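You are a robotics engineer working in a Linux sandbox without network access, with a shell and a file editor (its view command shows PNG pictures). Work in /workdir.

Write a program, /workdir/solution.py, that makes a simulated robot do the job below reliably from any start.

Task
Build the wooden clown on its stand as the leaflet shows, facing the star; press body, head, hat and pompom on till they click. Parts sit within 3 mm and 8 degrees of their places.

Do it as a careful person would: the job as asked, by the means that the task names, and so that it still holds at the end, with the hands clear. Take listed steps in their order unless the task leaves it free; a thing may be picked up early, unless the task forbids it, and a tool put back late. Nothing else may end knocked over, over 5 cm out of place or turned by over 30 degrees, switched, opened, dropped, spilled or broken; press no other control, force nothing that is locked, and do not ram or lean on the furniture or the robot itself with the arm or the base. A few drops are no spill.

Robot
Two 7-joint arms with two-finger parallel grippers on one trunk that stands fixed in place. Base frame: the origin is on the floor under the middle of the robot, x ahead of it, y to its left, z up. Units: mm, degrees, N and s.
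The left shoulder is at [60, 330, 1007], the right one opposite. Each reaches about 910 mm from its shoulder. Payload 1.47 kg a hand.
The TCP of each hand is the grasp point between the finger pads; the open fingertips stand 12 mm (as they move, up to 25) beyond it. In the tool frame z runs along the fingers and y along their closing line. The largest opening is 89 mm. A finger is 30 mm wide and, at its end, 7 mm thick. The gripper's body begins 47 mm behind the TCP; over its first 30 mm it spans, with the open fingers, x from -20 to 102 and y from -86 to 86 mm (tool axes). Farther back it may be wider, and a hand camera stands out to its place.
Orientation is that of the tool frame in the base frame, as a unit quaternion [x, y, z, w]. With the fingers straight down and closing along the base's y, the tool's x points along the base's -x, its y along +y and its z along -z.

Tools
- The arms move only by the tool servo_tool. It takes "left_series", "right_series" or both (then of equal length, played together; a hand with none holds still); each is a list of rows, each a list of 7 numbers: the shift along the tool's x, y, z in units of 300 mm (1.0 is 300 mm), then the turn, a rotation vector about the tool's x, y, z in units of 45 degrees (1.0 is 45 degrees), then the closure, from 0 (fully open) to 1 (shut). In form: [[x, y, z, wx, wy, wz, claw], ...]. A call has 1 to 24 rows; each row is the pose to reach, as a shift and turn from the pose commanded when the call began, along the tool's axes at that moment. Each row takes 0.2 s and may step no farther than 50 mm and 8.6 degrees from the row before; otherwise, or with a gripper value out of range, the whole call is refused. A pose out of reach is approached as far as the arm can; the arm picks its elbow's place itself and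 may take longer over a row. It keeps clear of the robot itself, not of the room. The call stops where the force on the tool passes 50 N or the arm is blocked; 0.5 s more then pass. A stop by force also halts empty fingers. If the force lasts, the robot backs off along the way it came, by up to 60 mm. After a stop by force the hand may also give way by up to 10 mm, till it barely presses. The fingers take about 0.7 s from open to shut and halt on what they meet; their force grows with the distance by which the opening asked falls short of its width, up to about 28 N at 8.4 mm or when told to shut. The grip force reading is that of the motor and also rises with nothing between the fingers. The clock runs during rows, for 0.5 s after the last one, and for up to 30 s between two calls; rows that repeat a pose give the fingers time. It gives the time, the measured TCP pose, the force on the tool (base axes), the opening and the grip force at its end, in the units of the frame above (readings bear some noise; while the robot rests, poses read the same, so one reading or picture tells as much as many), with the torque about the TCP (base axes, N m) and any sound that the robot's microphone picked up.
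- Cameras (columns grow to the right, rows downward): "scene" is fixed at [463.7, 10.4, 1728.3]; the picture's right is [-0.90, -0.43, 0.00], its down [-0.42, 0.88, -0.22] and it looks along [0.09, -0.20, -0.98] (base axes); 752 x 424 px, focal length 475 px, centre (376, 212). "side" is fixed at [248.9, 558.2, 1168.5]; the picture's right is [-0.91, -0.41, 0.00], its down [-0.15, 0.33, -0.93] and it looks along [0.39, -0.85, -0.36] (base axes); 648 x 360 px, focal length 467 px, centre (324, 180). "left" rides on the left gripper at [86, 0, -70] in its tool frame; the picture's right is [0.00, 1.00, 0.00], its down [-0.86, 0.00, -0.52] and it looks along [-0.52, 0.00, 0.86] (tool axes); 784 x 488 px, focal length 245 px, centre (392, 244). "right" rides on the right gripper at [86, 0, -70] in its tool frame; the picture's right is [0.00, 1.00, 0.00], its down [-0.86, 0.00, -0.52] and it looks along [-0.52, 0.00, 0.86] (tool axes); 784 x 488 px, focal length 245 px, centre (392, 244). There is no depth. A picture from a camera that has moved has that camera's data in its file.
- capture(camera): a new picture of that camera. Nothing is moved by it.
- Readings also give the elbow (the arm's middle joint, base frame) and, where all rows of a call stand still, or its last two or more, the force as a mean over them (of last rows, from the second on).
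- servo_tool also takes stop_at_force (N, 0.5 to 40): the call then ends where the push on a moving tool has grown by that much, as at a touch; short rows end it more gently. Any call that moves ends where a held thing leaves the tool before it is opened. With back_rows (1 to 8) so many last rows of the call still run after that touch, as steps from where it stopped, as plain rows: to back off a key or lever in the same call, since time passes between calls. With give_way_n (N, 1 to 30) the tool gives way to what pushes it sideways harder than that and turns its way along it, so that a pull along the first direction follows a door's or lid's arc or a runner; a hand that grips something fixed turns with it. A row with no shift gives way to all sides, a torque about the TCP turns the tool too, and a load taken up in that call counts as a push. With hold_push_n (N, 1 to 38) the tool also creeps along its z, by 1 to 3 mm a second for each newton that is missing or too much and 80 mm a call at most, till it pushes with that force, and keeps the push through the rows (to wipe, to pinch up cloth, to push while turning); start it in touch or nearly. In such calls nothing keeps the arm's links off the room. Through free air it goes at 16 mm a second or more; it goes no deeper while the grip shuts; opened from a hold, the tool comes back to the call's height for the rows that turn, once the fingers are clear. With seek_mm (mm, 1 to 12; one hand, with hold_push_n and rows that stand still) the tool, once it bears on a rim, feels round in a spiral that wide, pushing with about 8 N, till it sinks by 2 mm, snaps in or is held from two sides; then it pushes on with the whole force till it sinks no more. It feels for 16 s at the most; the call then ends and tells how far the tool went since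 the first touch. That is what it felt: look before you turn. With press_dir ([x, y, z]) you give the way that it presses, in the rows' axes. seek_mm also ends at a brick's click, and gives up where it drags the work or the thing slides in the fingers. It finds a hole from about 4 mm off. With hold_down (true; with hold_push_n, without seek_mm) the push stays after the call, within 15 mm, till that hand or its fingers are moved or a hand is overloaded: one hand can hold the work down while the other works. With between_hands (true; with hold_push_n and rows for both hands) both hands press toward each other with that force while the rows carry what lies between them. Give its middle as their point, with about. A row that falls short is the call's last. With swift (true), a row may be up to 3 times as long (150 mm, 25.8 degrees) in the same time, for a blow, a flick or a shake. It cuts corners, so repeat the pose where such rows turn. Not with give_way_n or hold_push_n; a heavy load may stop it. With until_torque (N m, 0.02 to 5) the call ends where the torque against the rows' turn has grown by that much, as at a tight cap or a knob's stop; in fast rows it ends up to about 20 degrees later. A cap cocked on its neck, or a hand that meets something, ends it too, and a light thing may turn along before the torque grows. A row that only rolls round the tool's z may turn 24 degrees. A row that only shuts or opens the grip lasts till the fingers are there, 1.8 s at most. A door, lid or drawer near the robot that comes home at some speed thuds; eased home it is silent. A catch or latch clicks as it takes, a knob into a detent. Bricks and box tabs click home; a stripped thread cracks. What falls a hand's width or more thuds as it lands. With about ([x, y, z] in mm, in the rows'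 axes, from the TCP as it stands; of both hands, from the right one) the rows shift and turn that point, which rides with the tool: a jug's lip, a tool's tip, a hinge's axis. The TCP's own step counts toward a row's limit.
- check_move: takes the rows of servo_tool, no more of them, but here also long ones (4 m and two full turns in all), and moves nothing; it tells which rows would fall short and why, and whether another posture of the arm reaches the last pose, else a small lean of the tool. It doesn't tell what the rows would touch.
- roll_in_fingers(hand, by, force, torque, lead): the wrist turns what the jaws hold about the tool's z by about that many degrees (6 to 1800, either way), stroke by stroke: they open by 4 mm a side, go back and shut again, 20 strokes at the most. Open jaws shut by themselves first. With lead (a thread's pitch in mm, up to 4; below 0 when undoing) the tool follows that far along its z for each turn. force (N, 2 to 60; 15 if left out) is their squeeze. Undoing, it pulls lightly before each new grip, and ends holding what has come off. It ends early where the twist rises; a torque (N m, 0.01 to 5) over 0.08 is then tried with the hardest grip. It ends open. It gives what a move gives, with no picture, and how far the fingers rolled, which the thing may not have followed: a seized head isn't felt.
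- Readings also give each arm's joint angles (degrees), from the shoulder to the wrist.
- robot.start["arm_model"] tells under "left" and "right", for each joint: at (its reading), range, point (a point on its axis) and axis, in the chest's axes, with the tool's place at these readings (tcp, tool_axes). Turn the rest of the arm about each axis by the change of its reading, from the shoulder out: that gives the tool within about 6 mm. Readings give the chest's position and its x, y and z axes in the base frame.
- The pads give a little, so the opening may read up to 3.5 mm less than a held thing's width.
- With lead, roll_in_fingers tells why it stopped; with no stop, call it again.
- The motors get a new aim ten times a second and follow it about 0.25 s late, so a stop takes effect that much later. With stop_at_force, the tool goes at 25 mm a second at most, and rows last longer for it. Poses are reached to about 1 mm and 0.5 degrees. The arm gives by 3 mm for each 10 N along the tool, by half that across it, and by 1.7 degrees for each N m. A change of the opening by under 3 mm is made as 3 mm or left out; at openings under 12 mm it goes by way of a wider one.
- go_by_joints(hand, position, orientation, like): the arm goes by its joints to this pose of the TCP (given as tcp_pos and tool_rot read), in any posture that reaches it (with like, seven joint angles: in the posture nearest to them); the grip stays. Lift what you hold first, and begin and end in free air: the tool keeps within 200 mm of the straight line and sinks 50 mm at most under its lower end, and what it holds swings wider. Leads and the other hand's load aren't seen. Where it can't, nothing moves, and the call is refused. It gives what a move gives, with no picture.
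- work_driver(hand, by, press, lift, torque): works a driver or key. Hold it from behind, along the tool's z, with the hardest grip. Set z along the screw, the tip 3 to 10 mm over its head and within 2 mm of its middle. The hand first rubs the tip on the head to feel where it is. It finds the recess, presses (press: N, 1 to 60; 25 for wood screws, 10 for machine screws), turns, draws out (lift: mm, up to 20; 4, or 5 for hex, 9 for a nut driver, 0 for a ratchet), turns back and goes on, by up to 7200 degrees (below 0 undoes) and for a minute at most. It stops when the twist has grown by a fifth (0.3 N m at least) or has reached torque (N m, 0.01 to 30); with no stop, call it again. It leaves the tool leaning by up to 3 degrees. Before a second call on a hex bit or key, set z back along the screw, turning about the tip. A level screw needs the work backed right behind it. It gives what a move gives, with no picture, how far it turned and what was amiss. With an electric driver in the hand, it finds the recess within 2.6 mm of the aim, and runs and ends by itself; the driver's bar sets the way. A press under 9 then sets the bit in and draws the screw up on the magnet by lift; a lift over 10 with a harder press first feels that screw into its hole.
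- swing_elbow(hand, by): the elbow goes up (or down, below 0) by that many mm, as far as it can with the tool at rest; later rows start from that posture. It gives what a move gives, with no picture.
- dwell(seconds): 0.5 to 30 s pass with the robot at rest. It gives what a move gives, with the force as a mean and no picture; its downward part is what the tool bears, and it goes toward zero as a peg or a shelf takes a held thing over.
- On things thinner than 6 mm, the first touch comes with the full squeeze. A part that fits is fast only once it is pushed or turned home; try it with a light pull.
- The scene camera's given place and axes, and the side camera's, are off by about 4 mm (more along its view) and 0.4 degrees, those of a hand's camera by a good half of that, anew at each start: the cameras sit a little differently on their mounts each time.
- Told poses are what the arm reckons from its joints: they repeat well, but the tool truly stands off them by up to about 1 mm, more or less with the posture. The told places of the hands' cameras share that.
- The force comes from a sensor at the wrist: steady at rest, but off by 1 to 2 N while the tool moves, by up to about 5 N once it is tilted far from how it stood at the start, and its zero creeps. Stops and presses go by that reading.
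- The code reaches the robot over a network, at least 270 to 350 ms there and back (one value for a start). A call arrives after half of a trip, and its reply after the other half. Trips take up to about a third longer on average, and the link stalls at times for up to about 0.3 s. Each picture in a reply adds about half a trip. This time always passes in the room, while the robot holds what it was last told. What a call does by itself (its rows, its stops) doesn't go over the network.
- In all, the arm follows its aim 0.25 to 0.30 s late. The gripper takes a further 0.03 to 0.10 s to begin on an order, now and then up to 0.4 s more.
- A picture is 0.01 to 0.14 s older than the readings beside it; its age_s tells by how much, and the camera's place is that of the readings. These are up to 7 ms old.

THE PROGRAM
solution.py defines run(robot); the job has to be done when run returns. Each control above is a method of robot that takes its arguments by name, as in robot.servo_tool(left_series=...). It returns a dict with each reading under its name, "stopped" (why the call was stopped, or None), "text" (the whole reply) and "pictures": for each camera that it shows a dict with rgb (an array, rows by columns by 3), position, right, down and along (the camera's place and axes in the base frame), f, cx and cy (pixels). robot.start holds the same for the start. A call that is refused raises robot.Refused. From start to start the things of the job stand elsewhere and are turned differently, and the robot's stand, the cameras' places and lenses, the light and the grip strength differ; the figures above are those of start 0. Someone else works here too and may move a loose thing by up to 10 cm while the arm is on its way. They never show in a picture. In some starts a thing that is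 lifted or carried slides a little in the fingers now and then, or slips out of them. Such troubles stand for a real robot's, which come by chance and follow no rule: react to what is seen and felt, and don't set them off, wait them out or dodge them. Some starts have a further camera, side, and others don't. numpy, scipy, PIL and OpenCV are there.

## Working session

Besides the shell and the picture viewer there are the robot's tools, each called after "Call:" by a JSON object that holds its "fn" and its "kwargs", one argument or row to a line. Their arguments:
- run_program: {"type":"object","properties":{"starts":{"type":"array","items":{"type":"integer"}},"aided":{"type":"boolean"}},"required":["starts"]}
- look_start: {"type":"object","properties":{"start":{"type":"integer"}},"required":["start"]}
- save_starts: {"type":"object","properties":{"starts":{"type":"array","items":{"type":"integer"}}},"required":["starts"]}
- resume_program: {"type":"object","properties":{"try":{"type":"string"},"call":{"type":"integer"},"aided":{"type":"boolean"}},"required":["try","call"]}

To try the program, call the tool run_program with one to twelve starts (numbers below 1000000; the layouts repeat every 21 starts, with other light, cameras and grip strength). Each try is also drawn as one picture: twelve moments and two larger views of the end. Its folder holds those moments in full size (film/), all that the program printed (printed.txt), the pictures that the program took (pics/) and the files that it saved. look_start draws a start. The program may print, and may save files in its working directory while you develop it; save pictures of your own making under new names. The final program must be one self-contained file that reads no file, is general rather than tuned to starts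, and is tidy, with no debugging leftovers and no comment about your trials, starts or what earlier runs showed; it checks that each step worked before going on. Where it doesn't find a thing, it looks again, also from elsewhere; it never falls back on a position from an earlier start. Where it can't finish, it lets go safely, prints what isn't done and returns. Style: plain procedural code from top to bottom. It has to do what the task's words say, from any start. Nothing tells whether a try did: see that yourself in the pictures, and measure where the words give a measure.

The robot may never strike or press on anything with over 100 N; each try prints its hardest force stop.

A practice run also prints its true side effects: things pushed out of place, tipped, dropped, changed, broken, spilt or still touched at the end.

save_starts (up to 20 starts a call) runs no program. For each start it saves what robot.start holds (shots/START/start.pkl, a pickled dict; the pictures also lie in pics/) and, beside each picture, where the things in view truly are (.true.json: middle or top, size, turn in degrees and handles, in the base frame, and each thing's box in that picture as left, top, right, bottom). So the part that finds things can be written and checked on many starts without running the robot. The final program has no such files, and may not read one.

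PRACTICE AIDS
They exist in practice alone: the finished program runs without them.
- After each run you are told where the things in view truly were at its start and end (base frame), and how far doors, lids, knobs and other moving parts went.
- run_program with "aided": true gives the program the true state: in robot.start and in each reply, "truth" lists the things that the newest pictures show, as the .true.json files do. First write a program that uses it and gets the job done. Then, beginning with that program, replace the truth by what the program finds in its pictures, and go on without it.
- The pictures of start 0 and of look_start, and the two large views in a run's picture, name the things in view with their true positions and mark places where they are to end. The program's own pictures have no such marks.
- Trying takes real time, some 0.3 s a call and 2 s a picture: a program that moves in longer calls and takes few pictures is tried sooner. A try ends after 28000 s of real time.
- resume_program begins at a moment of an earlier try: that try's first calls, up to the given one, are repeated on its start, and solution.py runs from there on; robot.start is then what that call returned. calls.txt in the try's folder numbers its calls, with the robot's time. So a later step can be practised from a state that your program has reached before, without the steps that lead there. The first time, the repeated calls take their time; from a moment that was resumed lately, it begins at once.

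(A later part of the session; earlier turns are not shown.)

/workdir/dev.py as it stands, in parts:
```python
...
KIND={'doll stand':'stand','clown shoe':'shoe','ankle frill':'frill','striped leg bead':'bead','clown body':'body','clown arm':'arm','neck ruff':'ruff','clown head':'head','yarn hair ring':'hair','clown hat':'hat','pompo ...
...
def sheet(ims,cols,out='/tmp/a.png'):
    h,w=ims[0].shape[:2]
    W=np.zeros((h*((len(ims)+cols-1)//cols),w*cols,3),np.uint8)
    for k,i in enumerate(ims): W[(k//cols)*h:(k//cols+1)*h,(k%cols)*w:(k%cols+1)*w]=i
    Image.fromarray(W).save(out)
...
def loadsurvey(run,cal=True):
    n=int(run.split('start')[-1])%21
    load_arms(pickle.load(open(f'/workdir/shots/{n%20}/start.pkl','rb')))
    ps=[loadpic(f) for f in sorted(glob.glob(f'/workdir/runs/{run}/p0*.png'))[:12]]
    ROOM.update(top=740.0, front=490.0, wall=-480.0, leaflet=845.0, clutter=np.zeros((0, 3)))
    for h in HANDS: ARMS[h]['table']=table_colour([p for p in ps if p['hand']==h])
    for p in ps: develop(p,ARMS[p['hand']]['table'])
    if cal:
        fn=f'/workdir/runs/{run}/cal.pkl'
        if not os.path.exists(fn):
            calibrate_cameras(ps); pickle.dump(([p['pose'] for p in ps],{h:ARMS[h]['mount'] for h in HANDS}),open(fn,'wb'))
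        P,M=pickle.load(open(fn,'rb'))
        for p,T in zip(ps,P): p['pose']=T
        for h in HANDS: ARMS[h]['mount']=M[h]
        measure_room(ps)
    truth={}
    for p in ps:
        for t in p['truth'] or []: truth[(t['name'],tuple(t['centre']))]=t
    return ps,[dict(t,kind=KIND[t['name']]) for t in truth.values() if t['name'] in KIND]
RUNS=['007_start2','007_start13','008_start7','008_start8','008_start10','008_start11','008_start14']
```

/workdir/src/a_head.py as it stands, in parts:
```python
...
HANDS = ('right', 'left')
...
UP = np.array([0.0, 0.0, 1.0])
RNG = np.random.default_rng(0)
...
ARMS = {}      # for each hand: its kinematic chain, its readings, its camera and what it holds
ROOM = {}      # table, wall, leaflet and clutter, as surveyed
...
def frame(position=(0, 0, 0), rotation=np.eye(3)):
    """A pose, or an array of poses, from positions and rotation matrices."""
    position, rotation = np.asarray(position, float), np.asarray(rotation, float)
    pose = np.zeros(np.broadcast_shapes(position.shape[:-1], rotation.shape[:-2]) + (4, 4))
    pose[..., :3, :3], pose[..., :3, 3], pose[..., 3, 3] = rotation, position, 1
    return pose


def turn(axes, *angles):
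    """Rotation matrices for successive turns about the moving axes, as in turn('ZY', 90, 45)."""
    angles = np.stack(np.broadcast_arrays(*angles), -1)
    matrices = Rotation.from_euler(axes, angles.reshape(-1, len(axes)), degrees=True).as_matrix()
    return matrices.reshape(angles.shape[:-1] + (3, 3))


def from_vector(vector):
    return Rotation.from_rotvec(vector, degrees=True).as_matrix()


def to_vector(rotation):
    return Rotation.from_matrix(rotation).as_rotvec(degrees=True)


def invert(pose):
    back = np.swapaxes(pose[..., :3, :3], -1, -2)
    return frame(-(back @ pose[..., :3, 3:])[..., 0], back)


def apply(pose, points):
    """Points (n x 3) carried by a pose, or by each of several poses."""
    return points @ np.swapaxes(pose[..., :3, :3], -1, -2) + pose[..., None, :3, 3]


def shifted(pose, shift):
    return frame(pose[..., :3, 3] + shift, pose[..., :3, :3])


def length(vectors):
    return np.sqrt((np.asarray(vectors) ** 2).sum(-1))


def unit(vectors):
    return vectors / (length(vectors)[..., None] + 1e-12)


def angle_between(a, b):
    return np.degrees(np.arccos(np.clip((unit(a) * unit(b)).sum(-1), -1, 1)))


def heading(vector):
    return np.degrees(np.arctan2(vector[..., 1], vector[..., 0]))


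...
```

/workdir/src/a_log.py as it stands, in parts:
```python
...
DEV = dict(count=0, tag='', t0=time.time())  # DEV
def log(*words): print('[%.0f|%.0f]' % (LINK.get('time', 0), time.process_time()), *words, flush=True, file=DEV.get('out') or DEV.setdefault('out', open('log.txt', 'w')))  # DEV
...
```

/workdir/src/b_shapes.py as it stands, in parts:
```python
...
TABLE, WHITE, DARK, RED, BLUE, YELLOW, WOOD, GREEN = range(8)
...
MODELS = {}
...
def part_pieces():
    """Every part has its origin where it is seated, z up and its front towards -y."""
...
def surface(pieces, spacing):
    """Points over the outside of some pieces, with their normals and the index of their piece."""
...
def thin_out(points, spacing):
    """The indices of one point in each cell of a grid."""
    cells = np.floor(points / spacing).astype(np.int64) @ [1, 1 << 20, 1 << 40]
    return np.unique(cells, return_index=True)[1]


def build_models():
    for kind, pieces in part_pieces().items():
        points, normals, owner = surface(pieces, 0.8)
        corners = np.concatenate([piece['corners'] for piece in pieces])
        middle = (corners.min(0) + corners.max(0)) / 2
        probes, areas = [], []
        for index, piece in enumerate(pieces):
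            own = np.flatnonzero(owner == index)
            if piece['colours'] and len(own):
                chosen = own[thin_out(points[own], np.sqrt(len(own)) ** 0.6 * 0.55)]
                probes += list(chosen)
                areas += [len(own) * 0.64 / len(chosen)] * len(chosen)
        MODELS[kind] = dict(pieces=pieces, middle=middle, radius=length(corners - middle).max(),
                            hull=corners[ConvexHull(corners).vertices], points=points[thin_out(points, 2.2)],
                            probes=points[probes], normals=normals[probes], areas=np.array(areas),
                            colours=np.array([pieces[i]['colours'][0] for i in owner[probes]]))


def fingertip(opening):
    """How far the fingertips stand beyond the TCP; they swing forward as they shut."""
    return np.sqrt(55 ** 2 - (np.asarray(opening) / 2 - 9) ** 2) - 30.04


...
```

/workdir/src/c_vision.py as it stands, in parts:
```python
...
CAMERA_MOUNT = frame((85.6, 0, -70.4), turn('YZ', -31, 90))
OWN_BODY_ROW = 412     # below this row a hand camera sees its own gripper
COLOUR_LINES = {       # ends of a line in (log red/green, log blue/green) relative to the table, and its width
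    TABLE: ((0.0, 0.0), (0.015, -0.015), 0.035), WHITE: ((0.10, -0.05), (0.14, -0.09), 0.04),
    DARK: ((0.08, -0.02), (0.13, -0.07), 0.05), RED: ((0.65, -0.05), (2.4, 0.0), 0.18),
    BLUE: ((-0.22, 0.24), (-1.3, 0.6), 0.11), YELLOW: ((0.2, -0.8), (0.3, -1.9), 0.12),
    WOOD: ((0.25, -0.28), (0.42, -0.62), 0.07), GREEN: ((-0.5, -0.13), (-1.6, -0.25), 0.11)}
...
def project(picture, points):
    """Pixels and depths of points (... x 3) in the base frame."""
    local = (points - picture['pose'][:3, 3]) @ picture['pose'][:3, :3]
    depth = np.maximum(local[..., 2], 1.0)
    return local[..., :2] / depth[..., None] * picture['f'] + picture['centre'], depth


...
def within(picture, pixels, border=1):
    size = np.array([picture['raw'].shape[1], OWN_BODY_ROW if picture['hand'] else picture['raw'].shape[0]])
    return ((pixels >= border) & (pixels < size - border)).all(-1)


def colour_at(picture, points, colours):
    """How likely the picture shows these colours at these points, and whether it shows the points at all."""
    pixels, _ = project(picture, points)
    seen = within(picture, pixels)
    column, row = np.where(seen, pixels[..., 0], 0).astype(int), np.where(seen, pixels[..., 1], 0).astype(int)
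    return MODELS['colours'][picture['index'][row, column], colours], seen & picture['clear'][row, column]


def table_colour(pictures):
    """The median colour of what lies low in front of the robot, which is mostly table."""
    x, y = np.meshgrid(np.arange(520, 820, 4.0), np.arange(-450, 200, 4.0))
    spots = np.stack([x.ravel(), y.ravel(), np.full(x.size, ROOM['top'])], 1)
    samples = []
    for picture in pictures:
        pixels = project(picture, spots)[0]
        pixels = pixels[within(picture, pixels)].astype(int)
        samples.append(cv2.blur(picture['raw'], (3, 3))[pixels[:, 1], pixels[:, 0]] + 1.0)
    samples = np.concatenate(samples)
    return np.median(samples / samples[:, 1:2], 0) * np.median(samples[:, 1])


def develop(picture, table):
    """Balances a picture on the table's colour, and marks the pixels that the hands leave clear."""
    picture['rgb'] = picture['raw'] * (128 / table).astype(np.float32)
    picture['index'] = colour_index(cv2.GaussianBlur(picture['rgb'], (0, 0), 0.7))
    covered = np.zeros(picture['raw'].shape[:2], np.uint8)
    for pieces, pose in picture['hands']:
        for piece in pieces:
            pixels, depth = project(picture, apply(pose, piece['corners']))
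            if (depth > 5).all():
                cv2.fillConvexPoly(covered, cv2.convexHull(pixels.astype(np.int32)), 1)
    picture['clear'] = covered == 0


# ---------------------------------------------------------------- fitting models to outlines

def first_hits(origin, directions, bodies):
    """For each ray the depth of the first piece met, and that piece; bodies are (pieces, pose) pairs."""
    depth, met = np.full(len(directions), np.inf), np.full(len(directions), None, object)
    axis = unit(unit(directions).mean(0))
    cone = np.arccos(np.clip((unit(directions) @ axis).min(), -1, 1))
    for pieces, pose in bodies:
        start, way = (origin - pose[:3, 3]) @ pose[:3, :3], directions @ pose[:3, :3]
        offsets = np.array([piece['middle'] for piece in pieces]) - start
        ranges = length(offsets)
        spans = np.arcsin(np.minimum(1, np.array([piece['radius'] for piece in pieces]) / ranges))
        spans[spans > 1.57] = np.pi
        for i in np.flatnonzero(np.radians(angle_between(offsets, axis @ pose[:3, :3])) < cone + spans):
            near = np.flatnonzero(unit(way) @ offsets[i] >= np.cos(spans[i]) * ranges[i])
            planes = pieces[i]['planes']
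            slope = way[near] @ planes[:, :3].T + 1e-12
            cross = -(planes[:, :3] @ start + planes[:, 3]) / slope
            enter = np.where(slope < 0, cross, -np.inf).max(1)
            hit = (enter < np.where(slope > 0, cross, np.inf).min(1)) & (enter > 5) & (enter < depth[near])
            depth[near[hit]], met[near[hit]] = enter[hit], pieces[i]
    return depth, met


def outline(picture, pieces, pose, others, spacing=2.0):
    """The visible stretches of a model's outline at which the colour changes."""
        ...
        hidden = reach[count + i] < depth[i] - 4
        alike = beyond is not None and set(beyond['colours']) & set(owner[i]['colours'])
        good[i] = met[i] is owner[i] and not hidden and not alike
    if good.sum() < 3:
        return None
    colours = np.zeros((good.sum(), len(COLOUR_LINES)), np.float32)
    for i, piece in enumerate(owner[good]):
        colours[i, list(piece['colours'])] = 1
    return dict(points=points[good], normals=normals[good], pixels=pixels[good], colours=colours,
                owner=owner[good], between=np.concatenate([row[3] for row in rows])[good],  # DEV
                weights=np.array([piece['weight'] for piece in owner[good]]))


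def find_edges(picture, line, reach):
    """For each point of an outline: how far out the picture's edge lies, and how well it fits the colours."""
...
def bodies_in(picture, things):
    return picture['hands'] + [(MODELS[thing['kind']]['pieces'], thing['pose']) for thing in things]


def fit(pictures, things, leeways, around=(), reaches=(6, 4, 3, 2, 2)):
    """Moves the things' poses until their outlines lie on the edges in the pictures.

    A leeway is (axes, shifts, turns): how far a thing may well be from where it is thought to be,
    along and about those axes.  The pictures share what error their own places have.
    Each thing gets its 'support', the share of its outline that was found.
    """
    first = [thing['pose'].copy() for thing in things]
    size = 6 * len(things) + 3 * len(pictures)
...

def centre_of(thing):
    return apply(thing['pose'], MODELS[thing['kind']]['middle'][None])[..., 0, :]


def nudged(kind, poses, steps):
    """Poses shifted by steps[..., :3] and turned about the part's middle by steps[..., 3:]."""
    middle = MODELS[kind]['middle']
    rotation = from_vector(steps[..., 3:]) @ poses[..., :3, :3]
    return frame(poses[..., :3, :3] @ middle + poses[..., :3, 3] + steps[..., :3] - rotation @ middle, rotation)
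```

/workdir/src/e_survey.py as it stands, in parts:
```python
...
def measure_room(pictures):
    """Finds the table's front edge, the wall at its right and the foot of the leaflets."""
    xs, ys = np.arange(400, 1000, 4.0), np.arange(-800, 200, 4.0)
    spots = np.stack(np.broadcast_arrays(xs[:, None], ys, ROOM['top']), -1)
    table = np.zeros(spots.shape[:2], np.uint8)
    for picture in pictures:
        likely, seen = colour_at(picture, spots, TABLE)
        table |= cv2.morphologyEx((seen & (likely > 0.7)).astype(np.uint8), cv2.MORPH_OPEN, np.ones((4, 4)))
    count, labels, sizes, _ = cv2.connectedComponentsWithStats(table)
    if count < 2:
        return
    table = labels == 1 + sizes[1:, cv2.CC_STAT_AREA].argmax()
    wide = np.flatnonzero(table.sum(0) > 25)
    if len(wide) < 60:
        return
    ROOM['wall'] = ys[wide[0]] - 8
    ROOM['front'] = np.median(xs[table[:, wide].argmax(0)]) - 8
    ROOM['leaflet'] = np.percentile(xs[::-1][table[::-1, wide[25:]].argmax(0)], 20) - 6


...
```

View /tmp/a.png

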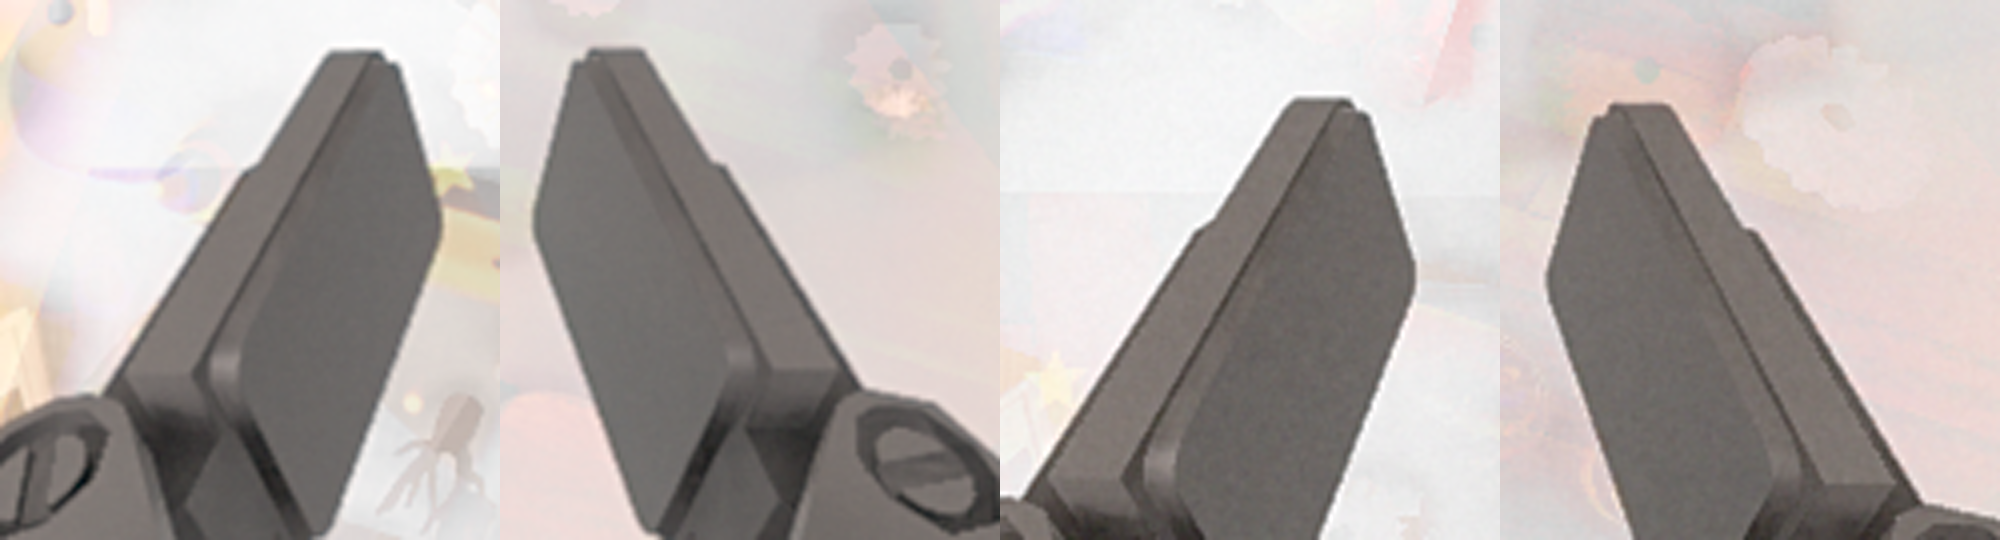

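```bash
cd /workdir; python3 - <<'EOF'
import re
s=open('src/c_vision.py').read()
a=s.index('def fit(pictures'); b=s.index('def centre_of')
new='''def finger_outline(picture):
    """The straight edges that a camera sees of its own open fingers."""
    shares = np.linspace(0, 1, 10)[:, None]
    points = np.concatenate([start + shares * (end - start) for start, end in FINGER_EDGES])
    ways = np.repeat(unit(FINGER_EDGES[:, 1] - FINGER_EDGES[:, 0]), len(shares), 0)
    points, ways = np.r_[points, points * [1, -1, 1]], np.r_[ways, ways * [-1, 1, -1]]
    tool = picture['told'] @ invert(CAMERA_MOUNT)
    pixels = project(picture, apply(tool, points))[0]
    normals = unit(project(picture, apply(tool, points + ways))[0] - pixels)[:, ::-1] * [1, -1]
    return dict(points=points, normals=normals, pixels=pixels, weights=np.full(len(points), 0.5),
                colours=np.eye(len(COLOUR_LINES))[[DARK] * len(points)], pose=tool)


def edge_slopes(picture, line):
    """An outline's points in the base frame, and how far each moves outward in the picture per mm."""
    points = apply(line['pose'], line['points'])
    flat = (line['pixels'] - picture['centre']) / picture['f']
    local = np.c_[line['normals'], -(line['normals'] * flat).sum(1)]
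    return points, local @ picture['pose'][:3, :3].T * (picture['f'] / project(picture, points)[1])[:, None]


def fit(pictures, things, leeways, around=(), reaches=(6, 4, 3, 2, 2), calibrate=False):
    """Moves the things' poses until their outlines lie on the edges in the pictures.

    A leeway is (axes, shifts, turns): how far a thing may well be from where it is thought to be,
    along and about those axes.  Each picture may have been taken a little off its told place, and
    when calibrating, the cameras' mounts are fitted too.  Each thing gets its 'support', the share
    of its outline that was found.
    """
    first = [thing['pose'].copy() for thing in things]
    slip_at, mount_at = 6 * len(things), 6 * len(things) + 3 * len(pictures)
    size = mount_at + 12
    prior = np.zeros((size, size))
    for t, (axes, shifts, turns) in enumerate(leeways):
        prior[6 * t:, 6 * t:][:3, :3] = axes / np.square(shifts) @ axes.T
        prior[6 * t:, 6 * t:][3:6, 3:6] = axes / np.square(turns) @ axes.T
    prior[slip_at:, slip_at:] = np.diag(np.r_[[PLACE_DOUBT] * 3 * len(pictures), np.tile(MOUNT_DOUBT, 2)] ** -2.0)
    slips = np.zeros((len(pictures), 3))
    for reach in reaches:
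        blocks = []
        for p, picture in enumerate(pictures):
            picture['pose'] = picture['told'] @ ARMS[picture['hand']]['mount']
            for t, thing in list(enumerate(things)) + [(-1, None)] * calibrate:
                view = picture if thing is None else dict(picture, pose=shifted(picture['pose'], slips[p]))
                if thing is None:
                    line = finger_outline(view)
                else:
                    others = bodies_in(view, [other for other in [*things, *around] if other is not thing])
                    line = outline(view, MODELS[thing['kind']]['pieces'], thing['pose'], others)
                if line is None:
                    continue
                points, push = edge_slopes(view, line)
                slopes = np.zeros((len(points), size))
                if thing is not None:
                    slopes[:, 6 * t:][:, :6] = np.c_[push, np.radians(np.cross(points - centre_of(thing), push))]
                    slopes[:, slip_at + 3 * p:][:, :3] = -push
                if calibrate:
                    axes, lever = view['pose'][:3, :3], points - view['pose'][:3, 3]
                    slopes[:, mount_at + 6 * HANDS.index(view['hand']):][:, :6] = -np.c_[
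                        push @ axes, np.radians(np.cross(lever, push) @ axes)]
                blocks.append((slopes, *find_edges(view, line, reach), line['weights'], np.full(len(points), t)))
                if 'record' in DEV: DEV['record'].append((reach, view, thing, line, push, blocks[-1]))  # DEV
        if not blocks:
            for thing in things:
                thing['support'] = 0.0
            return
        slopes, offset, fitness, weights, owner = (np.concatenate(column) for column in zip(*blocks))
        drift = [np.r_[centre_of(thing) - centre_of(dict(thing, pose=start)),
                       to_vector(thing['pose'][:3, :3] @ start[:3, :3].T)] for thing, start in zip(things, first)]
        mounts = [np.r_[ARMS[hand]['mount'][:3, 3], to_vector(ARMS[hand]['mount'][:3, :3])] for hand in HANDS]
        drift = np.concatenate(drift + [slips.ravel()] + mounts)
        step = np.zeros(size)
        for _ in range(4):
            trust = weights * fitness / (1 + ((offset - slopes @ step) / (0.3 * reach)) ** 2)
            weighted = slopes.T * trust
            step = np.linalg.solve(weighted @ slopes + prior, weighted @ offset - prior @ drift)
        if 'record' in DEV: DEV['system'] = (weighted @ slopes + prior, prior @ drift, trust)  # DEV
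        slips += step[slip_at:mount_at].reshape(-1, 3)
        for hand, change in zip(HANDS, step[mount_at:].reshape(2, 6) * calibrate):
            ARMS[hand]['mount'] = ARMS[hand]['mount'] @ frame(change[:3], from_vector(change[3:]))
        found = np.minimum(fitness / 0.3, 1) * (np.abs(offset - slopes @ step) < 1.3)
        spread = np.linalg.inv(weighted @ slopes + prior)  # DEV
        DEV['slips'], DEV['mount_spread'], DEV['rms'] = slips, np.sqrt(np.diag(spread))[mount_at:], np.sqrt((trust * (offset - slopes @ step) ** 2).sum() / trust.sum())  # DEV
        for t, thing in enumerate(things):
            thing['pose'] = nudged(thing['kind'], thing['pose'], step[6 * t:6 * t + 6])
            thing['support'] = found[owner == t].sum() / ((owner == t).sum() + 5)
            thing['spread'] = np.sqrt(np.diag(spread)[6 * t:6 * t + 6])  # DEV
    for picture in pictures:
        picture['pose'] = picture['told'] @ ARMS[picture['hand']]['mount']


'''
s=s[:a]+new+s[b:]
s=s.replace("colours=colours,\n                owner=","colours=colours, pose=pose,\n                owner=")
s=s.replace("OWN_BODY_ROW = 412 ","""MOUNT_DOUBT = np.repeat([2.5, 0.2], 3)
PLACE_DOUBT = 0.4
FINGER_EDGES = np.array([[(-12, 44.45, 11), (12, 44.45, 11)], [(-15, 44.45, -20), (-15, 44.45, 8)],
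                         [(15.5, 47.5, 12), (15.5, 50.5, 12)], [(16, 51.3, 9), (16, 51.5, -1)]])
OWN_BODY_ROW = 412 """)
open('src/c_vision.py','w').write(s)
s=open('dev.py').read()
a=s.index('    if cal:'); b=s.index('    truth={}')
s=s[:a]+'''    for h in HANDS: ARMS[h]['mount']=np.eye(4)
    for p in ps: p['pose']=p['told']
    if cal:
        fit(ps,[],[],reaches=(16,10,6,3,2),calibrate=True)
        measure_room(ps)
'''+s[b:]
s+='''def mvec(h): return np.r_[ARMS[h]['mount'][:3,3],to_vector(ARMS[h]['mount'][:3,:3])]
'''
open('dev.py','w').write(s)
EOF
cat > /tmp/t1.py <<'EOF'
exec(open('/workdir/dev.py').read())
ims=[]
for run in RUNS:
    t=time.time()
    ps,tr=loadsurvey(run)
    print(run,mvec('right'),mvec('left'),'rms %.2f'%DEV['rms'],'%.1f'%(time.time()-t))
    fn=f'/workdir/runs/{run}/cal.pkl'
    if os.path.exists(fn):
        M=pickle.load(open(fn,'rb'))[1]; print('   sift   ',*[np.r_[M[h][:3,3],to_vector(M[h][:3,:3])] for h in HANDS])
    if run in RUNS[3:5]:
        p=ps[0]; L=finger_outline(p); off,ft=find_edges(p,L,2)
        for x0 in (190,470):
            im=cv2.resize((255*(np.clip(p['rgb'][275:410,x0:x0+125],0,200)/200)**0.55).astype(np.uint8),None,fx=4,fy=4,interpolation=cv2.INTER_CUBIC)
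            for q,n in zip(L['pixels'],L['normals']):
                a=(q-[x0,275])*4; b=a+n*10
                cv2.line(im,tuple(a.astype(int)),tuple(b.astype(int)),(255,0,0),1)
            ims.append(im)
        print(off.reshape(8,10).mean(1),ft.reshape(8,10).mean(1))
print(DEV['mount_spread'])
sheet(ims,4)
EOF
python3 /tmp/t1.py
```

```text
007_start2 [ 0.61  0.32  3.77  0.03 -0.   -0.17] [0.77 0.32 2.99 0.01 0.02 0.02] rms 0.52 0.5
007_start13 [ 0.35 -3.23  2.15  0.06 -0.02 -0.1 ] [-1.21 -2.28 -2.41  0.03 -0.03 -0.  ] rms 0.51 0.5
008_start7 [ 1.24 -1.38 -1.94  0.03  0.04  0.1 ] [-1.23  0.29  1.96  0.03 -0.05 -0.05] rms 0.46 0.4
   sift    [ 1.39 -0.81 -3.33 -0.02  0.16 -0.02] [-2.24  0.18  0.78  0.02  0.04 -0.11]
008_start8 [ 0.79 -2.66 -4.64  0.03  0.02  0.02] [ 2.08  0.42  3.41  0.03  0.02 -0.06] rms 0.44 0.5
[ 1.46 -0.37 -0.12  0.    1.63 -0.17 -0.19 -0.08] [0.46 0.55 0.54 0.54 0.55 0.06 0.58 0.64]
008_start10 [ 1.93 -5.2   4.61  0.09  0.03 -0.03] [ 1.46 -0.97  1.39  0.04  0.04  0.11] rms 0.48 0.5
   sift    [ 1.62 -5.52  1.37  0.1   0.14 -0.62] [ 1.72 -0.69  1.49 -0.19 -0.08  0.11]
[ 0.81 -0.36 -1.52  0.14  1.54 -0.3  -0.15 -0.03] [0.43 0.47 0.58 0.52 0.46 0.05 0.64 0.74]
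008_start11 [-0.03  1.48  0.41  0.01 -0.01 -0.07] [-0.92 -0.99  2.6   0.04 -0.04 -0.01] rms 0.46 0.5
008_start14 [-0.32 -0.89 -3.46  0.01 -0.02 -0.21] [-2.38 -1.23 -0.67  0.03 -0.05  0.04] rms 0.48 0.5
[0.44 0.37 0.23 0.19 0.19 0.09 0.44 0.36 0.23 0.19 0.19 0.09]
```

View /tmp/a.png

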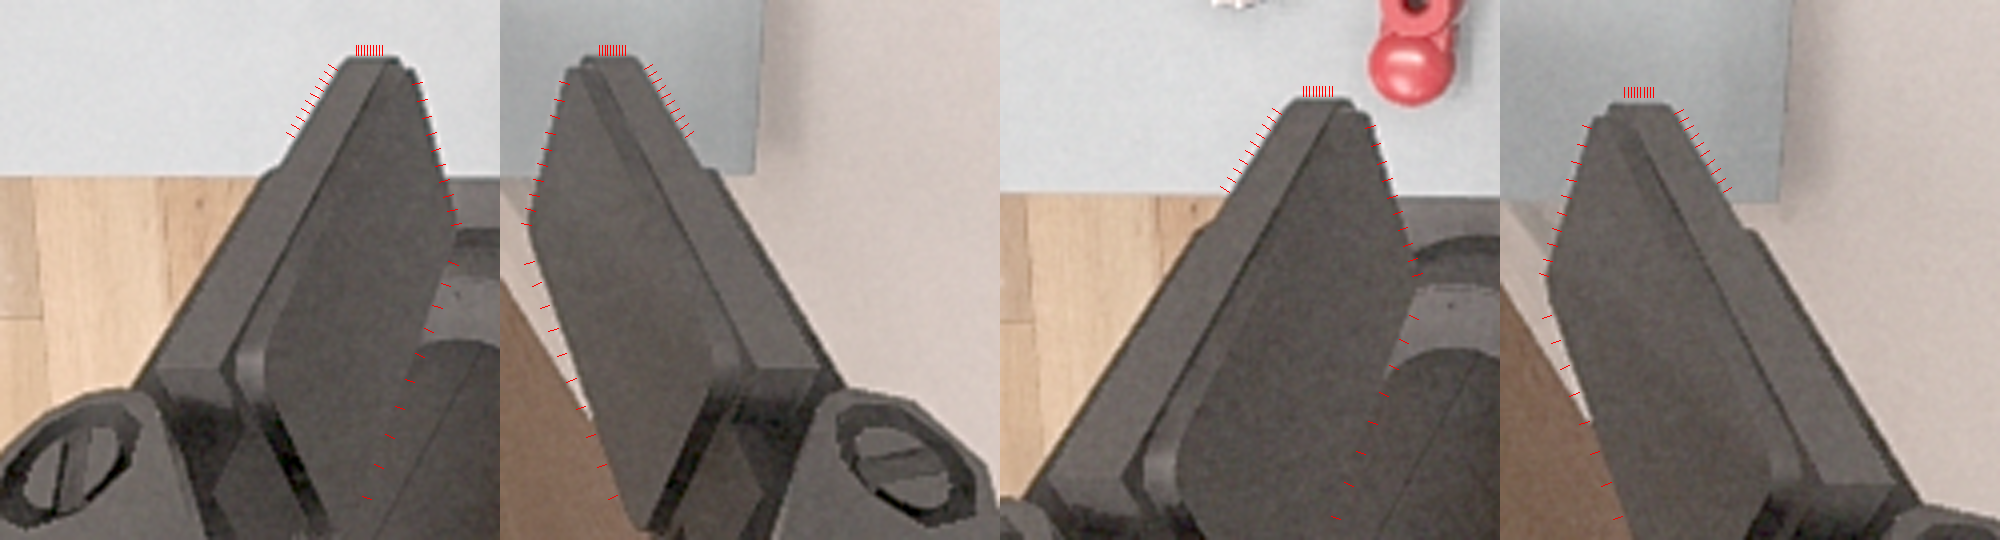

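```bash
cd /workdir; python3 - <<'EOF'
s=open('src/c_vision.py').read()
a=s.index("    covered = np.zeros(picture['raw']"); b=s.index('# ---------------------------------------------------------------- fitting')
s=s[:a]+'''    picture['clear'] = uncovered(picture, picture['hands'])


def uncovered(picture, bodies):
    """The pixels in which none of some bodies shows; bodies are (pieces, pose) pairs."""
    covered = np.zeros(picture['raw'].shape[:2], np.uint8)
    for pieces, pose in bodies:
        for piece in pieces:
            pixels, depth = project(picture, apply(pose, piece['corners']))
            if (depth > 5).all():
                cv2.fillConvexPoly(covered, cv2.convexHull(pixels.astype(np.int32)), 1)
    return covered == 0


'''+s[b:]
s=s.replace('and that piece; bodies are (pieces, pose) pairs."""','and that piece."""')
open('src/c_vision.py','w').write(s)
s=open('src/b_shapes.py').read()
a=s.index('def build_models'); b=s.index('def fingertip')
s=s[:a]+'''def resting_turns(hull, centre):
    """Orientations in which a body with this hull and centre of mass comes to rest on a table."""
    rng = np.random.default_rng(0)
    downs = unit(rng.normal(size=(200, 3)))
    for spread in np.geomspace(0.1, 0.005, 30):
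        tries = unit(downs[:, None] + spread * rng.normal(size=(1, 12, 3)) * (np.arange(12) > 0)[:, None])
        downs = tries[np.arange(len(downs)), (tries @ (hull - centre).T).max(2).argmin(1)]
    return from_vector(unit(np.cross(downs, -UP)) * angle_between(downs, -UP)[:, None])


def build_models():
    for kind, pieces in part_pieces().items():
        points, normals, owner = surface(pieces, 0.8)
        corners = np.concatenate([piece['corners'] for piece in pieces])
        middle, hull = (corners.min(0) + corners.max(0)) / 2, corners[ConvexHull(corners).vertices]
        probes, weights = [], []
        for index, piece in enumerate(pieces):
            own = np.flatnonzero(owner == index)
            if piece['colours'] and len(own):
                chosen = own[thin_out(points[own], len(own) ** 0.35 * 0.55)]
                probes += list(chosen)
                weights += [len(own) ** 0.6 / len(chosen)] * len(chosen)
        MODELS[kind] = dict(pieces=pieces, middle=middle, radius=length(corners - middle).max(), hull=hull,
                            points=points[thin_out(points, 2.2)], rests=resting_turns(hull, points.mean(0)),
                            probes=points[probes], normals=normals[probes], weights=np.array(weights) / sum(weights),
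                            colours=np.array([pieces[i]['colours'][0] for i in owner[probes]]))


'''+s[b:]
open('src/b_shapes.py','w').write(s)
EOF
cat > src/c_vision2.py <<'EOF'
# ---------------------------------------------------------------- finding things

SEARCH_ORDER = ('rack', 'stand', 'balloon', 'body', 'head', 'ruff', 'hair', 'hat', 'shoe', 'shoe', 'arm', 'arm',
                'bead', 'bead', 'frill', 'frill', 'pompom')
LYING = ('body', 'head', 'arm')
MAIN_COLOURS = dict(rack=[WOOD], stand=[DARK], balloon=[GREEN], body=[BLUE], head=[WHITE], ruff=[WHITE], hair=[RED],
                    hat=[BLUE, YELLOW], shoe=[RED], arm=[YELLOW], bead=[BLUE, YELLOW], frill=[WHITE], pompom=[WHITE])


def likeness(pictures, kind, poses):
    """How well a part at each of these poses agrees with the colours in and round its image."""
    model = MODELS[kind]
    points = apply(poses, model['probes']).astype(np.float32)
    normals = (model['normals'] @ np.swapaxes(poses[:, :3, :3], 1, 2)).astype(np.float32)
    main = MODELS['colours'][:, MAIN_COLOURS[kind]].sum(1)
    inner, inner_count, outer, outer_count = 0, 0.05, 0, 0.05
    for picture in pictures:
        facing = (unit(picture['pose'][:3, 3] - points) * normals).sum(-1)
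        index, seen = index_at(picture, points)
        weight = seen * np.maximum(facing, 0) * model['weights']
        agreement = MODELS['colours'][index, model['colours']]
        if len(MAIN_COLOURS[kind]) > 1:
            agreement = 0.4 * agreement + 0.6 * main[index]
        inner = inner + (weight * (agreement - 0.7 * MODELS['colours'][index, TABLE])).sum(1)
        inner_count = inner_count + weight.sum(1)
        index, seen = index_at(picture, points + 3 * normals)
        weight = seen * (np.abs(facing) < 0.3) * model['weights']
        outer, outer_count = outer + (weight * main[index]).sum(1), outer_count + weight.sum(1)
    return inner / inner_count - 0.6 * outer / outer_count


def set_on_table(kind, rotations, middles, lifts=0.0):
    """Poses with these rotations, the part's middle over these spots and its lowest point on the table."""
    model = MODELS[kind]
    positions = middles - rotations @ model['middle']
    positions[..., 2] = ROOM['top'] + lifts - (rotations[..., 2, :] @ model['hull'].T).min(-1)
    return frame(positions, rotations)


def likely_spots(pictures, kind, height, near, reach):
    """Places over the table where the pictures agree on a part's main colours."""
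    spots = np.mgrid[ROOM['front']:ROOM['leaflet']:4, ROOM['wall']:280:4, height:height + 1].reshape(3, -1).T
    spots = spots[length(spots[:, :2] - near[:2]) < reach]
    votes, views = np.zeros(len(spots)), 0.4
    for picture in pictures:
        index, seen = index_at(picture, spots)
        votes, views = votes + seen * MODELS['colours'][index][:, MAIN_COLOURS[kind]].sum(1), views + seen
    votes, found = votes / views, []
    while len(votes) and votes.max() > 0.25 and len(found) < 8:
        around = length(spots - spots[votes.argmax()])
        close = around < MODELS[kind]['radius']
        found.append(np.average(spots[close], 0, votes[close] ** 3))
        votes[length(spots - found[-1]) < MODELS[kind]['radius']] = votes[around < 6] = 0
    return found


def anneal(pictures, kind, spot, rests):
    """The pose near a spot that best agrees with the pictures, with a leaning towards poses of rest."""
    model = MODELS[kind]
    count = 150 if len(rests) > 1 else 60
    tilting = 0 if kind in ('stand', 'rack') else 1
    rotations = turn('Z', RNG.uniform(0, 360, count)) @ rests[RNG.integers(len(rests), size=count)]
    middles = spot + RNG.normal(0, 0.2 * model['radius'], (count, 3))
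    lifts = np.full(count, 2.0 * (kind == 'balloon'))
    for scale in np.geomspace(1, 0.1, 14 if len(rests) > 1 else 9):
        poses = set_on_table(kind, rotations, middles, lifts)
        leaning = angle_between(rotations[:, None, 2], rests[:, 2]).min(1)
        scores = likeness(pictures, kind, poses) - 0.03 * np.minimum(1, leaning / 10) - 0.03 * np.minimum(1, lifts / 3)
        best = np.argsort(-scores)[np.arange(count) % max(2, int(count * 0.2 * scale))]
        fresh = np.arange(count) >= 2
        free = (RNG.random(count) < 0.4) * fresh * tilting
        swings = RNG.normal(0, 20 * scale, (count, 3)) * np.c_[free, free, fresh]
        swings[:, 2] += 180 * fresh * (RNG.random(count) < 0.1)
        rotations = from_vector(swings * [1, 1, 0]) @ turn('Z', swings[:, 2]) @ rotations[best]
        if len(rests) > 1:
            rolls = RNG.uniform(0, 360, count) * fresh * (RNG.random(count) < 0.15)
            rotations = rotations @ turn('X' if kind == 'arm' else 'Z', rolls)
        middles = middles[best] + RNG.normal(0, (2 + 0.12 * model['radius']) * scale, (count, 3)) * fresh[:, None]
        lifts = np.maximum(0, lifts[best] + RNG.normal(0, 4 * scale, count) * free)
    return poses[scores.argmax()], scores.max()


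def refine(pictures, thing, around, reaches=(6, 4, 3, 2, 2)):
    """Fits a loose thing to the pictures; one that seems to stand on the table is set straight on it."""
    fit(pictures, [thing], [(np.eye(3), (5, 5, 2), (5, 5, 15))], around, reaches)
    pose = thing['pose']
    lift = apply(pose, MODELS[thing['kind']]['hull'])[:, 2].min() - ROOM['top']
    up = pose[:3, 2] * np.sign(pose[2, 2])
    if thing['kind'] not in ('arm', 'balloon') and angle_between(up, UP) < 7 and lift < 2:
        rotation = from_vector(unit(np.cross(up, UP)) * angle_between(up, UP)) @ pose[:3, :3]
        thing['pose'] = set_on_table(thing['kind'], rotation, centre_of(thing))
        fit(pictures, [thing], [(np.eye(3), (3, 3, 0.2), (0.1, 0.1, 10))], around, (2, 2))


def look_for(pictures, kind, around, near=np.zeros(3), reach=np.inf, tumbled=False):
    """The best find of a kind of part among things already known, or None."""
    views = [dict(picture, clear=uncovered(picture, bodies_in(picture, around))) for picture in pictures]
    rests = MODELS[kind]['rests'] if tumbled or kind in LYING else np.eye(3)[None]
    height = np.median(apply(set_on_table(kind, rests, np.zeros(3)), MODELS[kind]['probes'])[..., 2])
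    candidates = []
    for spot in likely_spots(views, kind, height, near, reach):
        close = sorted((view for view in views if within(view, project(view, spot)[0], 15)),
                       key=lambda view: project(view, spot)[1])[:7]
        if close:
            pose, score = anneal(close, kind, spot, rests)
            candidates.append((score, pose, close))
    best = None
    for score, pose, close in sorted(candidates, key=lambda candidate: -candidate[0])[:3]:
        if score > 0.15:
            thing = dict(kind=kind, pose=pose)
            refine(close, thing, around)
            thing['score'] = likeness(close, kind, thing['pose'][None])[0] + thing['support']
            log('  candidate', kind, centre_of(thing), 'tilt %.0f likeness %.2f score %.2f support %.2f' % (angle_between(thing['pose'][:3, 2], UP), score, thing['score'], thing['support']))  # DEV
            if best is None or thing['score'] > best['score']:
                best = thing
    return best
EOF
python3 - <<'EOF'
s=open('/workdir/src/c_vision.py').read()
a=s.index('def colour_at'); b=s.index('def table_colour')
s=s[:a]+'''def index_at(picture, points):
    """The colours that a picture shows at these points, and whether it shows the points at all."""
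    pixels, _ = project(picture, points)
    seen = within(picture, pixels)
    column, row = np.where(seen, pixels[..., 0], 0).astype(int), np.where(seen, pixels[..., 1], 0).astype(int)
    return picture['index'][row, column], seen & picture['clear'][row, column]


'''+s[b:]
open('/workdir/src/c_vision.py','w').write(s)
s=open('/workdir/src/e_survey.py').read()
s=s.replace("""        likely, seen = colour_at(picture, spots, TABLE)
        table |= cv2.morphologyEx((seen & (likely > 0.7)).astype(np.uint8), cv2.MORPH_OPEN, np.ones((4, 4)))""","""        index, seen = index_at(picture, spots)
        plain = seen & (MODELS['colours'][index, TABLE] > 0.7)
        table |= cv2.morphologyEx(plain.astype(np.uint8), cv2.MORPH_OPEN, np.ones((4, 4)))""")
open('/workdir/src/e_survey.py','w').write(s)
EOF
cat > /tmp/t2.py <<'EOF'
exec(open('/workdir/dev.py').read())
for k in KIND.values(): print(k,len(MODELS[k]['probes']),np.unique(angle_between(MODELS[k]['rests'][:,2],UP).round(-0)//4*4,return_counts=True))
run=sys.argv[1]
ps,tr=loadsurvey(run)
found=[]
for kind in SEARCH_ORDER:
    t=look_for(ps,kind,found)
    if t is None: print('MISSING',kind); continue
    found.append(t)
    c=[x for x in tr if x['kind']==kind]
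    if c:
        x=min(c,key=lambda x:length(np.array(x['centre'])-centre_of(t)))
        print(kind,'err',centre_of(t)-x['centre'],'tilt',x['tilt'],'yaw',x['yaw'],heading(t['pose'][:3,0]).round())
pickle.dump(found,open(f'/workdir/runs/{run}/found.pkl','wb'))
EOF
python3 /tmp/t2.py 008_start7
```

```text
stand 112 (array([  0.,   4.,   8.,  12.,  16.,  20.,  28.,  32.,  48.,  88., 100., 120., 124.]), array([56,  3,  6,  4,  3,  3,  2,  2,  1, 19,  1, 98,  2]))
shoe 74 (array([  0.,   4.,   8.,  12.,  16.,  20.,  28.,  32.,  72.,  88.,  92., 132., 136., 140., 144., 148., 152., 156., 160., 168., 172., 176.]), array([58,  3,  1,  3,  1,  3,  2,  1,  1, 46,  2,  4,  3,  1,  2,  2,  5,  2,  3,  3,  1, 53]))
frill 16 (array([  0.,   4.,  88., 180.]), array([71,  4, 52, 73]))
bead 214 (array([  0.,  88., 180.]), array([ 24, 159,  17]))
body 153 (array([ 0., 88., 92., 96.]), array([ 18, 159,  22,   1]))
arm 115 (array([ 16.,  20.,  28.,  32.,  40.,  44.,  48.,  52.,  56.,  60.,  64.,  68.,  72.,  76.,  80.,  88.,  96., 100., 104., 108., 116., 120., 124., 128., 132., 136., 140., 144., 148., 152., 156., 160., 168., 176., 180.]), array([ 1,  4,  4,  1,  3,  2,  4,  3,  4,  2,  3, 10, 15, 43,  2,  1,  5, 19,  1,  1,  1,  4, 15,  8,  4,  4,  4,  7,  2,  4, 11,  1,  3,  1,  3]))
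ruff 24 (array([  0.,   4.,   8.,  12.,  16.,  88., 172., 176., 180.]), array([81,  5,  1,  4,  2, 14,  4,  3, 86]))
head 92 (array([  0.,  48.,  60.,  72.,  84.,  96., 104., 116., 120., 124.]), array([ 10,   4,   4,   8,   4,  12,  21, 122,  13,   2]))
hair 16 (array([  0.,   4.,   8.,  12.,  16., 168., 172., 176., 180.]), array([83,  5,  1,  4,  2,  2, 10,  4, 89]))
hat 151 (array([  0., 116.]), array([ 46, 154]))
pompom 28 (array([  0.,  56.,  80., 100., 136., 180.]), array([27, 30, 33, 56, 47,  7]))
balloon 88 (array([84., 88.]), array([199,   1]))
MISSING rack
[0|3]   candidate stand [ 445.54 -116.15  777.  ] tilt 0 likeness 0.63 score 0.71 support 0.10
[0|3]   candidate stand [ 476.31 -353.    777.01] tilt 0 likeness 0.57 score 0.63 support 0.09
[0|3]   candidate stand [482.24 227.45 777.  ] tilt 0 likeness 0.55 score 0.61 support 0.08
stand err [-185.46  -46.15   -0.  ] tilt 0 yaw 158.0 -62.0
[0|4]   candidate balloon [726.17  66.44 800.31] tilt 5 likeness 0.72 score 1.51 support 0.75
[0|4]   candidate balloon [ 860.98 -291.74  776.77] tilt 50 likeness 0.29 score 0.43 support 0.17
balloon err [ 1.17 -0.56 -0.69] tilt 5 yaw -90.0 47.0
[0|7]   candidate body [792.15  27.32 755.02] tilt 87 likeness 0.59 score 1.20 support 0.63
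[0|8]   candidate body [802.93  39.1  755.96] tilt 95 likeness 0.49 score 0.83 support 0.45
[0|8]   candidate body [588.7   27.13 766.66] tilt 91 likeness 0.21 score 0.29 support 0.14
body err [ 2.15  6.32 -3.98] tilt 90 yaw -2.0 -2.0
[0|11]   candidate head [ 606.86 -266.49  757.33] tilt 116 likeness 0.68 score 1.58 support 0.91
[0|11]   candidate head [ 521.49 -257.88  762.89] tilt 50 likeness 0.45 score 0.56 support 0.18
[0|11]   candidate head [ 870.48 -234.08  759.87] tilt 75 likeness 0.43 score 0.52 support 0.20
head err [ 0.86 -1.49  1.33] tilt 116 yaw 174.0 158.0
[0|11]   candidate ruff [ 528.92 -269.99  750.59] tilt 21 likeness 0.79 score 1.17 support 0.51
[0|11]   candidate ruff [ 525.98 -272.37  752.41] tilt 20 likeness 0.77 score 1.02 support 0.25
[0|11]   candidate ruff [636.58 278.11 763.3 ] tilt 45 likeness 0.42 score 0.04 support 0.26
ruff err [1.92 0.01 6.59] tilt 0 yaw -81.0 -31.0
[0|12]   candidate hair [ 529.57 -361.43  744.15] tilt 0 likeness 0.92 score 1.05 support 0.21
[0|12]   candidate hair [ 542.02 -346.65  744.33] tilt 9 likeness 0.91 score 1.21 support 0.46
[0|12]   candidate hair [774.66 -58.31 746.09] tilt 15 likeness 0.90 score 0.93 support 0.25
hair err [ 3.02 -4.65  0.33] tilt 0 yaw -176.0 -82.0
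[0|13]   candidate hat [808.39  37.55 756.58] tilt 0 likeness 0.44 score 0.57 support 0.52
[0|13]   candidate hat [ 705.91 -173.56  756.23] tilt 0 likeness 0.40 score 1.05 support 0.72
[0|14]   candidate hat [590.3   30.75 760.85] tilt 30 likeness 0.35 score 0.59 support 0.25
hat err [ 0.91 -0.56  0.23] tilt 0 yaw 108.0 95.0
[0|14]   candidate shoe [769.15 -54.52 746.33] tilt 0 likeness 0.81 score 1.61 support 0.83
[0|14]   candidate shoe [ 519.92 -111.23  746.55] tilt 0 likeness 0.80 score 1.34 support 0.66
[0|15]   candidate shoe [769.14 -54.62 746.37] tilt 0 likeness 0.80 score 1.60 support 0.82
shoe err [ 1.15 -0.52 -0.67] tilt 0 yaw -170.0 -171.0
[0|15]   candidate shoe [ 519.51 -111.06  746.53] tilt 0 likeness 0.77 score 1.33 support 0.64
[0|15]   candidate shoe [ 507.28 -117.51  747.14] tilt 14 likeness 0.76 score 1.00 support 0.34
[0|15]   candidate shoe [ 547.53 -338.49  746.68] tilt 0 likeness 0.73 score 0.98 support 0.49
shoe err [ 1.51  0.94 -0.47] tilt 0 yaw -65.0 113.0
[0|17]   candidate arm [531.82 112.47 745.12] tilt 75 likeness 0.62 score 1.40 support 0.78
[0|17]   candidate arm [639.59 124.96 748.74] tilt 130 likeness 0.62 score 1.35 support 0.76
[0|17]   candidate arm [569.55 277.86 749.21] tilt 122 likeness 0.29 score 0.40 support 0.17
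arm err [1.82 0.47 0.12] tilt 67 yaw -9.0 -7.0
[0|19]   candidate arm [633.13 128.34 748.17] tilt 116 likeness 0.59 score 1.17 support 0.62
[0|19]   candidate arm [571.8  282.02 749.7 ] tilt 148 likeness 0.30 score 0.40 support 0.18
[0|19]   candidate arm [635.35 -41.11 752.81] tilt 125 likeness 0.17 score 0.23 support 0.12
arm err [-5.87  4.34 -1.83] tilt 126 yaw 70.0 71.0
[0|21]   candidate bead [592.17  28.76 754.45] tilt 24 likeness 0.38 score 0.74 support 0.37
[0|21]   candidate bead [561.23 286.29 752.15] tilt 0 likeness 0.37 score 0.59 support 0.25
[0|21]   candidate bead [ 785.56 -169.89  755.72] tilt 34 likeness 0.36 score 0.62 support 0.26
bead err [ 0.17 -1.24  2.45] tilt 0 yaw -10.0 -33.0
[0|23]   candidate bead [ 784.64 -169.42  752.84] tilt 60 likeness 0.42 score 0.67 support 0.28
[0|23]   candidate bead [560.66 286.21 752.14] tilt 0 likeness 0.37 score 0.59 support 0.24
[0|23]   candidate bead [809.97  31.98 752.15] tilt 0 likeness 0.31 score 0.76 support 0.59
bead err [ 28.97 199.98   0.15] tilt 0 yaw -26.0 -4.0
[0|24]   candidate frill [ 540.31 -263.86  744.11] tilt 0 likeness 0.78 score 1.02 support 0.50
[0|24]   candidate frill [ 756.24 -305.34  745.22] tilt 19 likeness 0.76 score 1.26 support 0.66
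[0|24]   candidate frill [ 523.82 -256.47  744.14] tilt 0 likeness 0.72 score 1.10 support 0.51
frill err [ 1.24 -0.34  1.22] tilt 0 yaw 45.0 -45.0
[0|24]   candidate frill [ 535.28 -266.27  744.15] tilt 0 likeness 0.80 score 0.87 support 0.18
[0|24]   candidate frill [ 523.83 -256.48  744.13] tilt 0 likeness 0.73 score 1.25 support 0.53
[0|24]   candidate frill [ 633.76 -170.45  745.34] tilt 18 likeness 0.70 score 1.30 support 0.62
frill err [1.76 0.55 1.34] tilt 0 yaw -98.0 151.0
[0|25]   candidate pompom [ 535.74 -255.68  750.44] tilt 45 likeness 0.76 score 1.16 support 0.43
[0|25]   candidate pompom [ 543.18 -260.98  750.76] tilt 12 likeness 0.75 score 1.07 support 0.45
[0|25]   candidate pompom [ 521.26 -253.9   748.81] tilt 0 likeness 0.72 score 1.07 support 0.51
pompom err [-179.26  134.32    2.44] tilt 0 yaw -99.0 67.0
```

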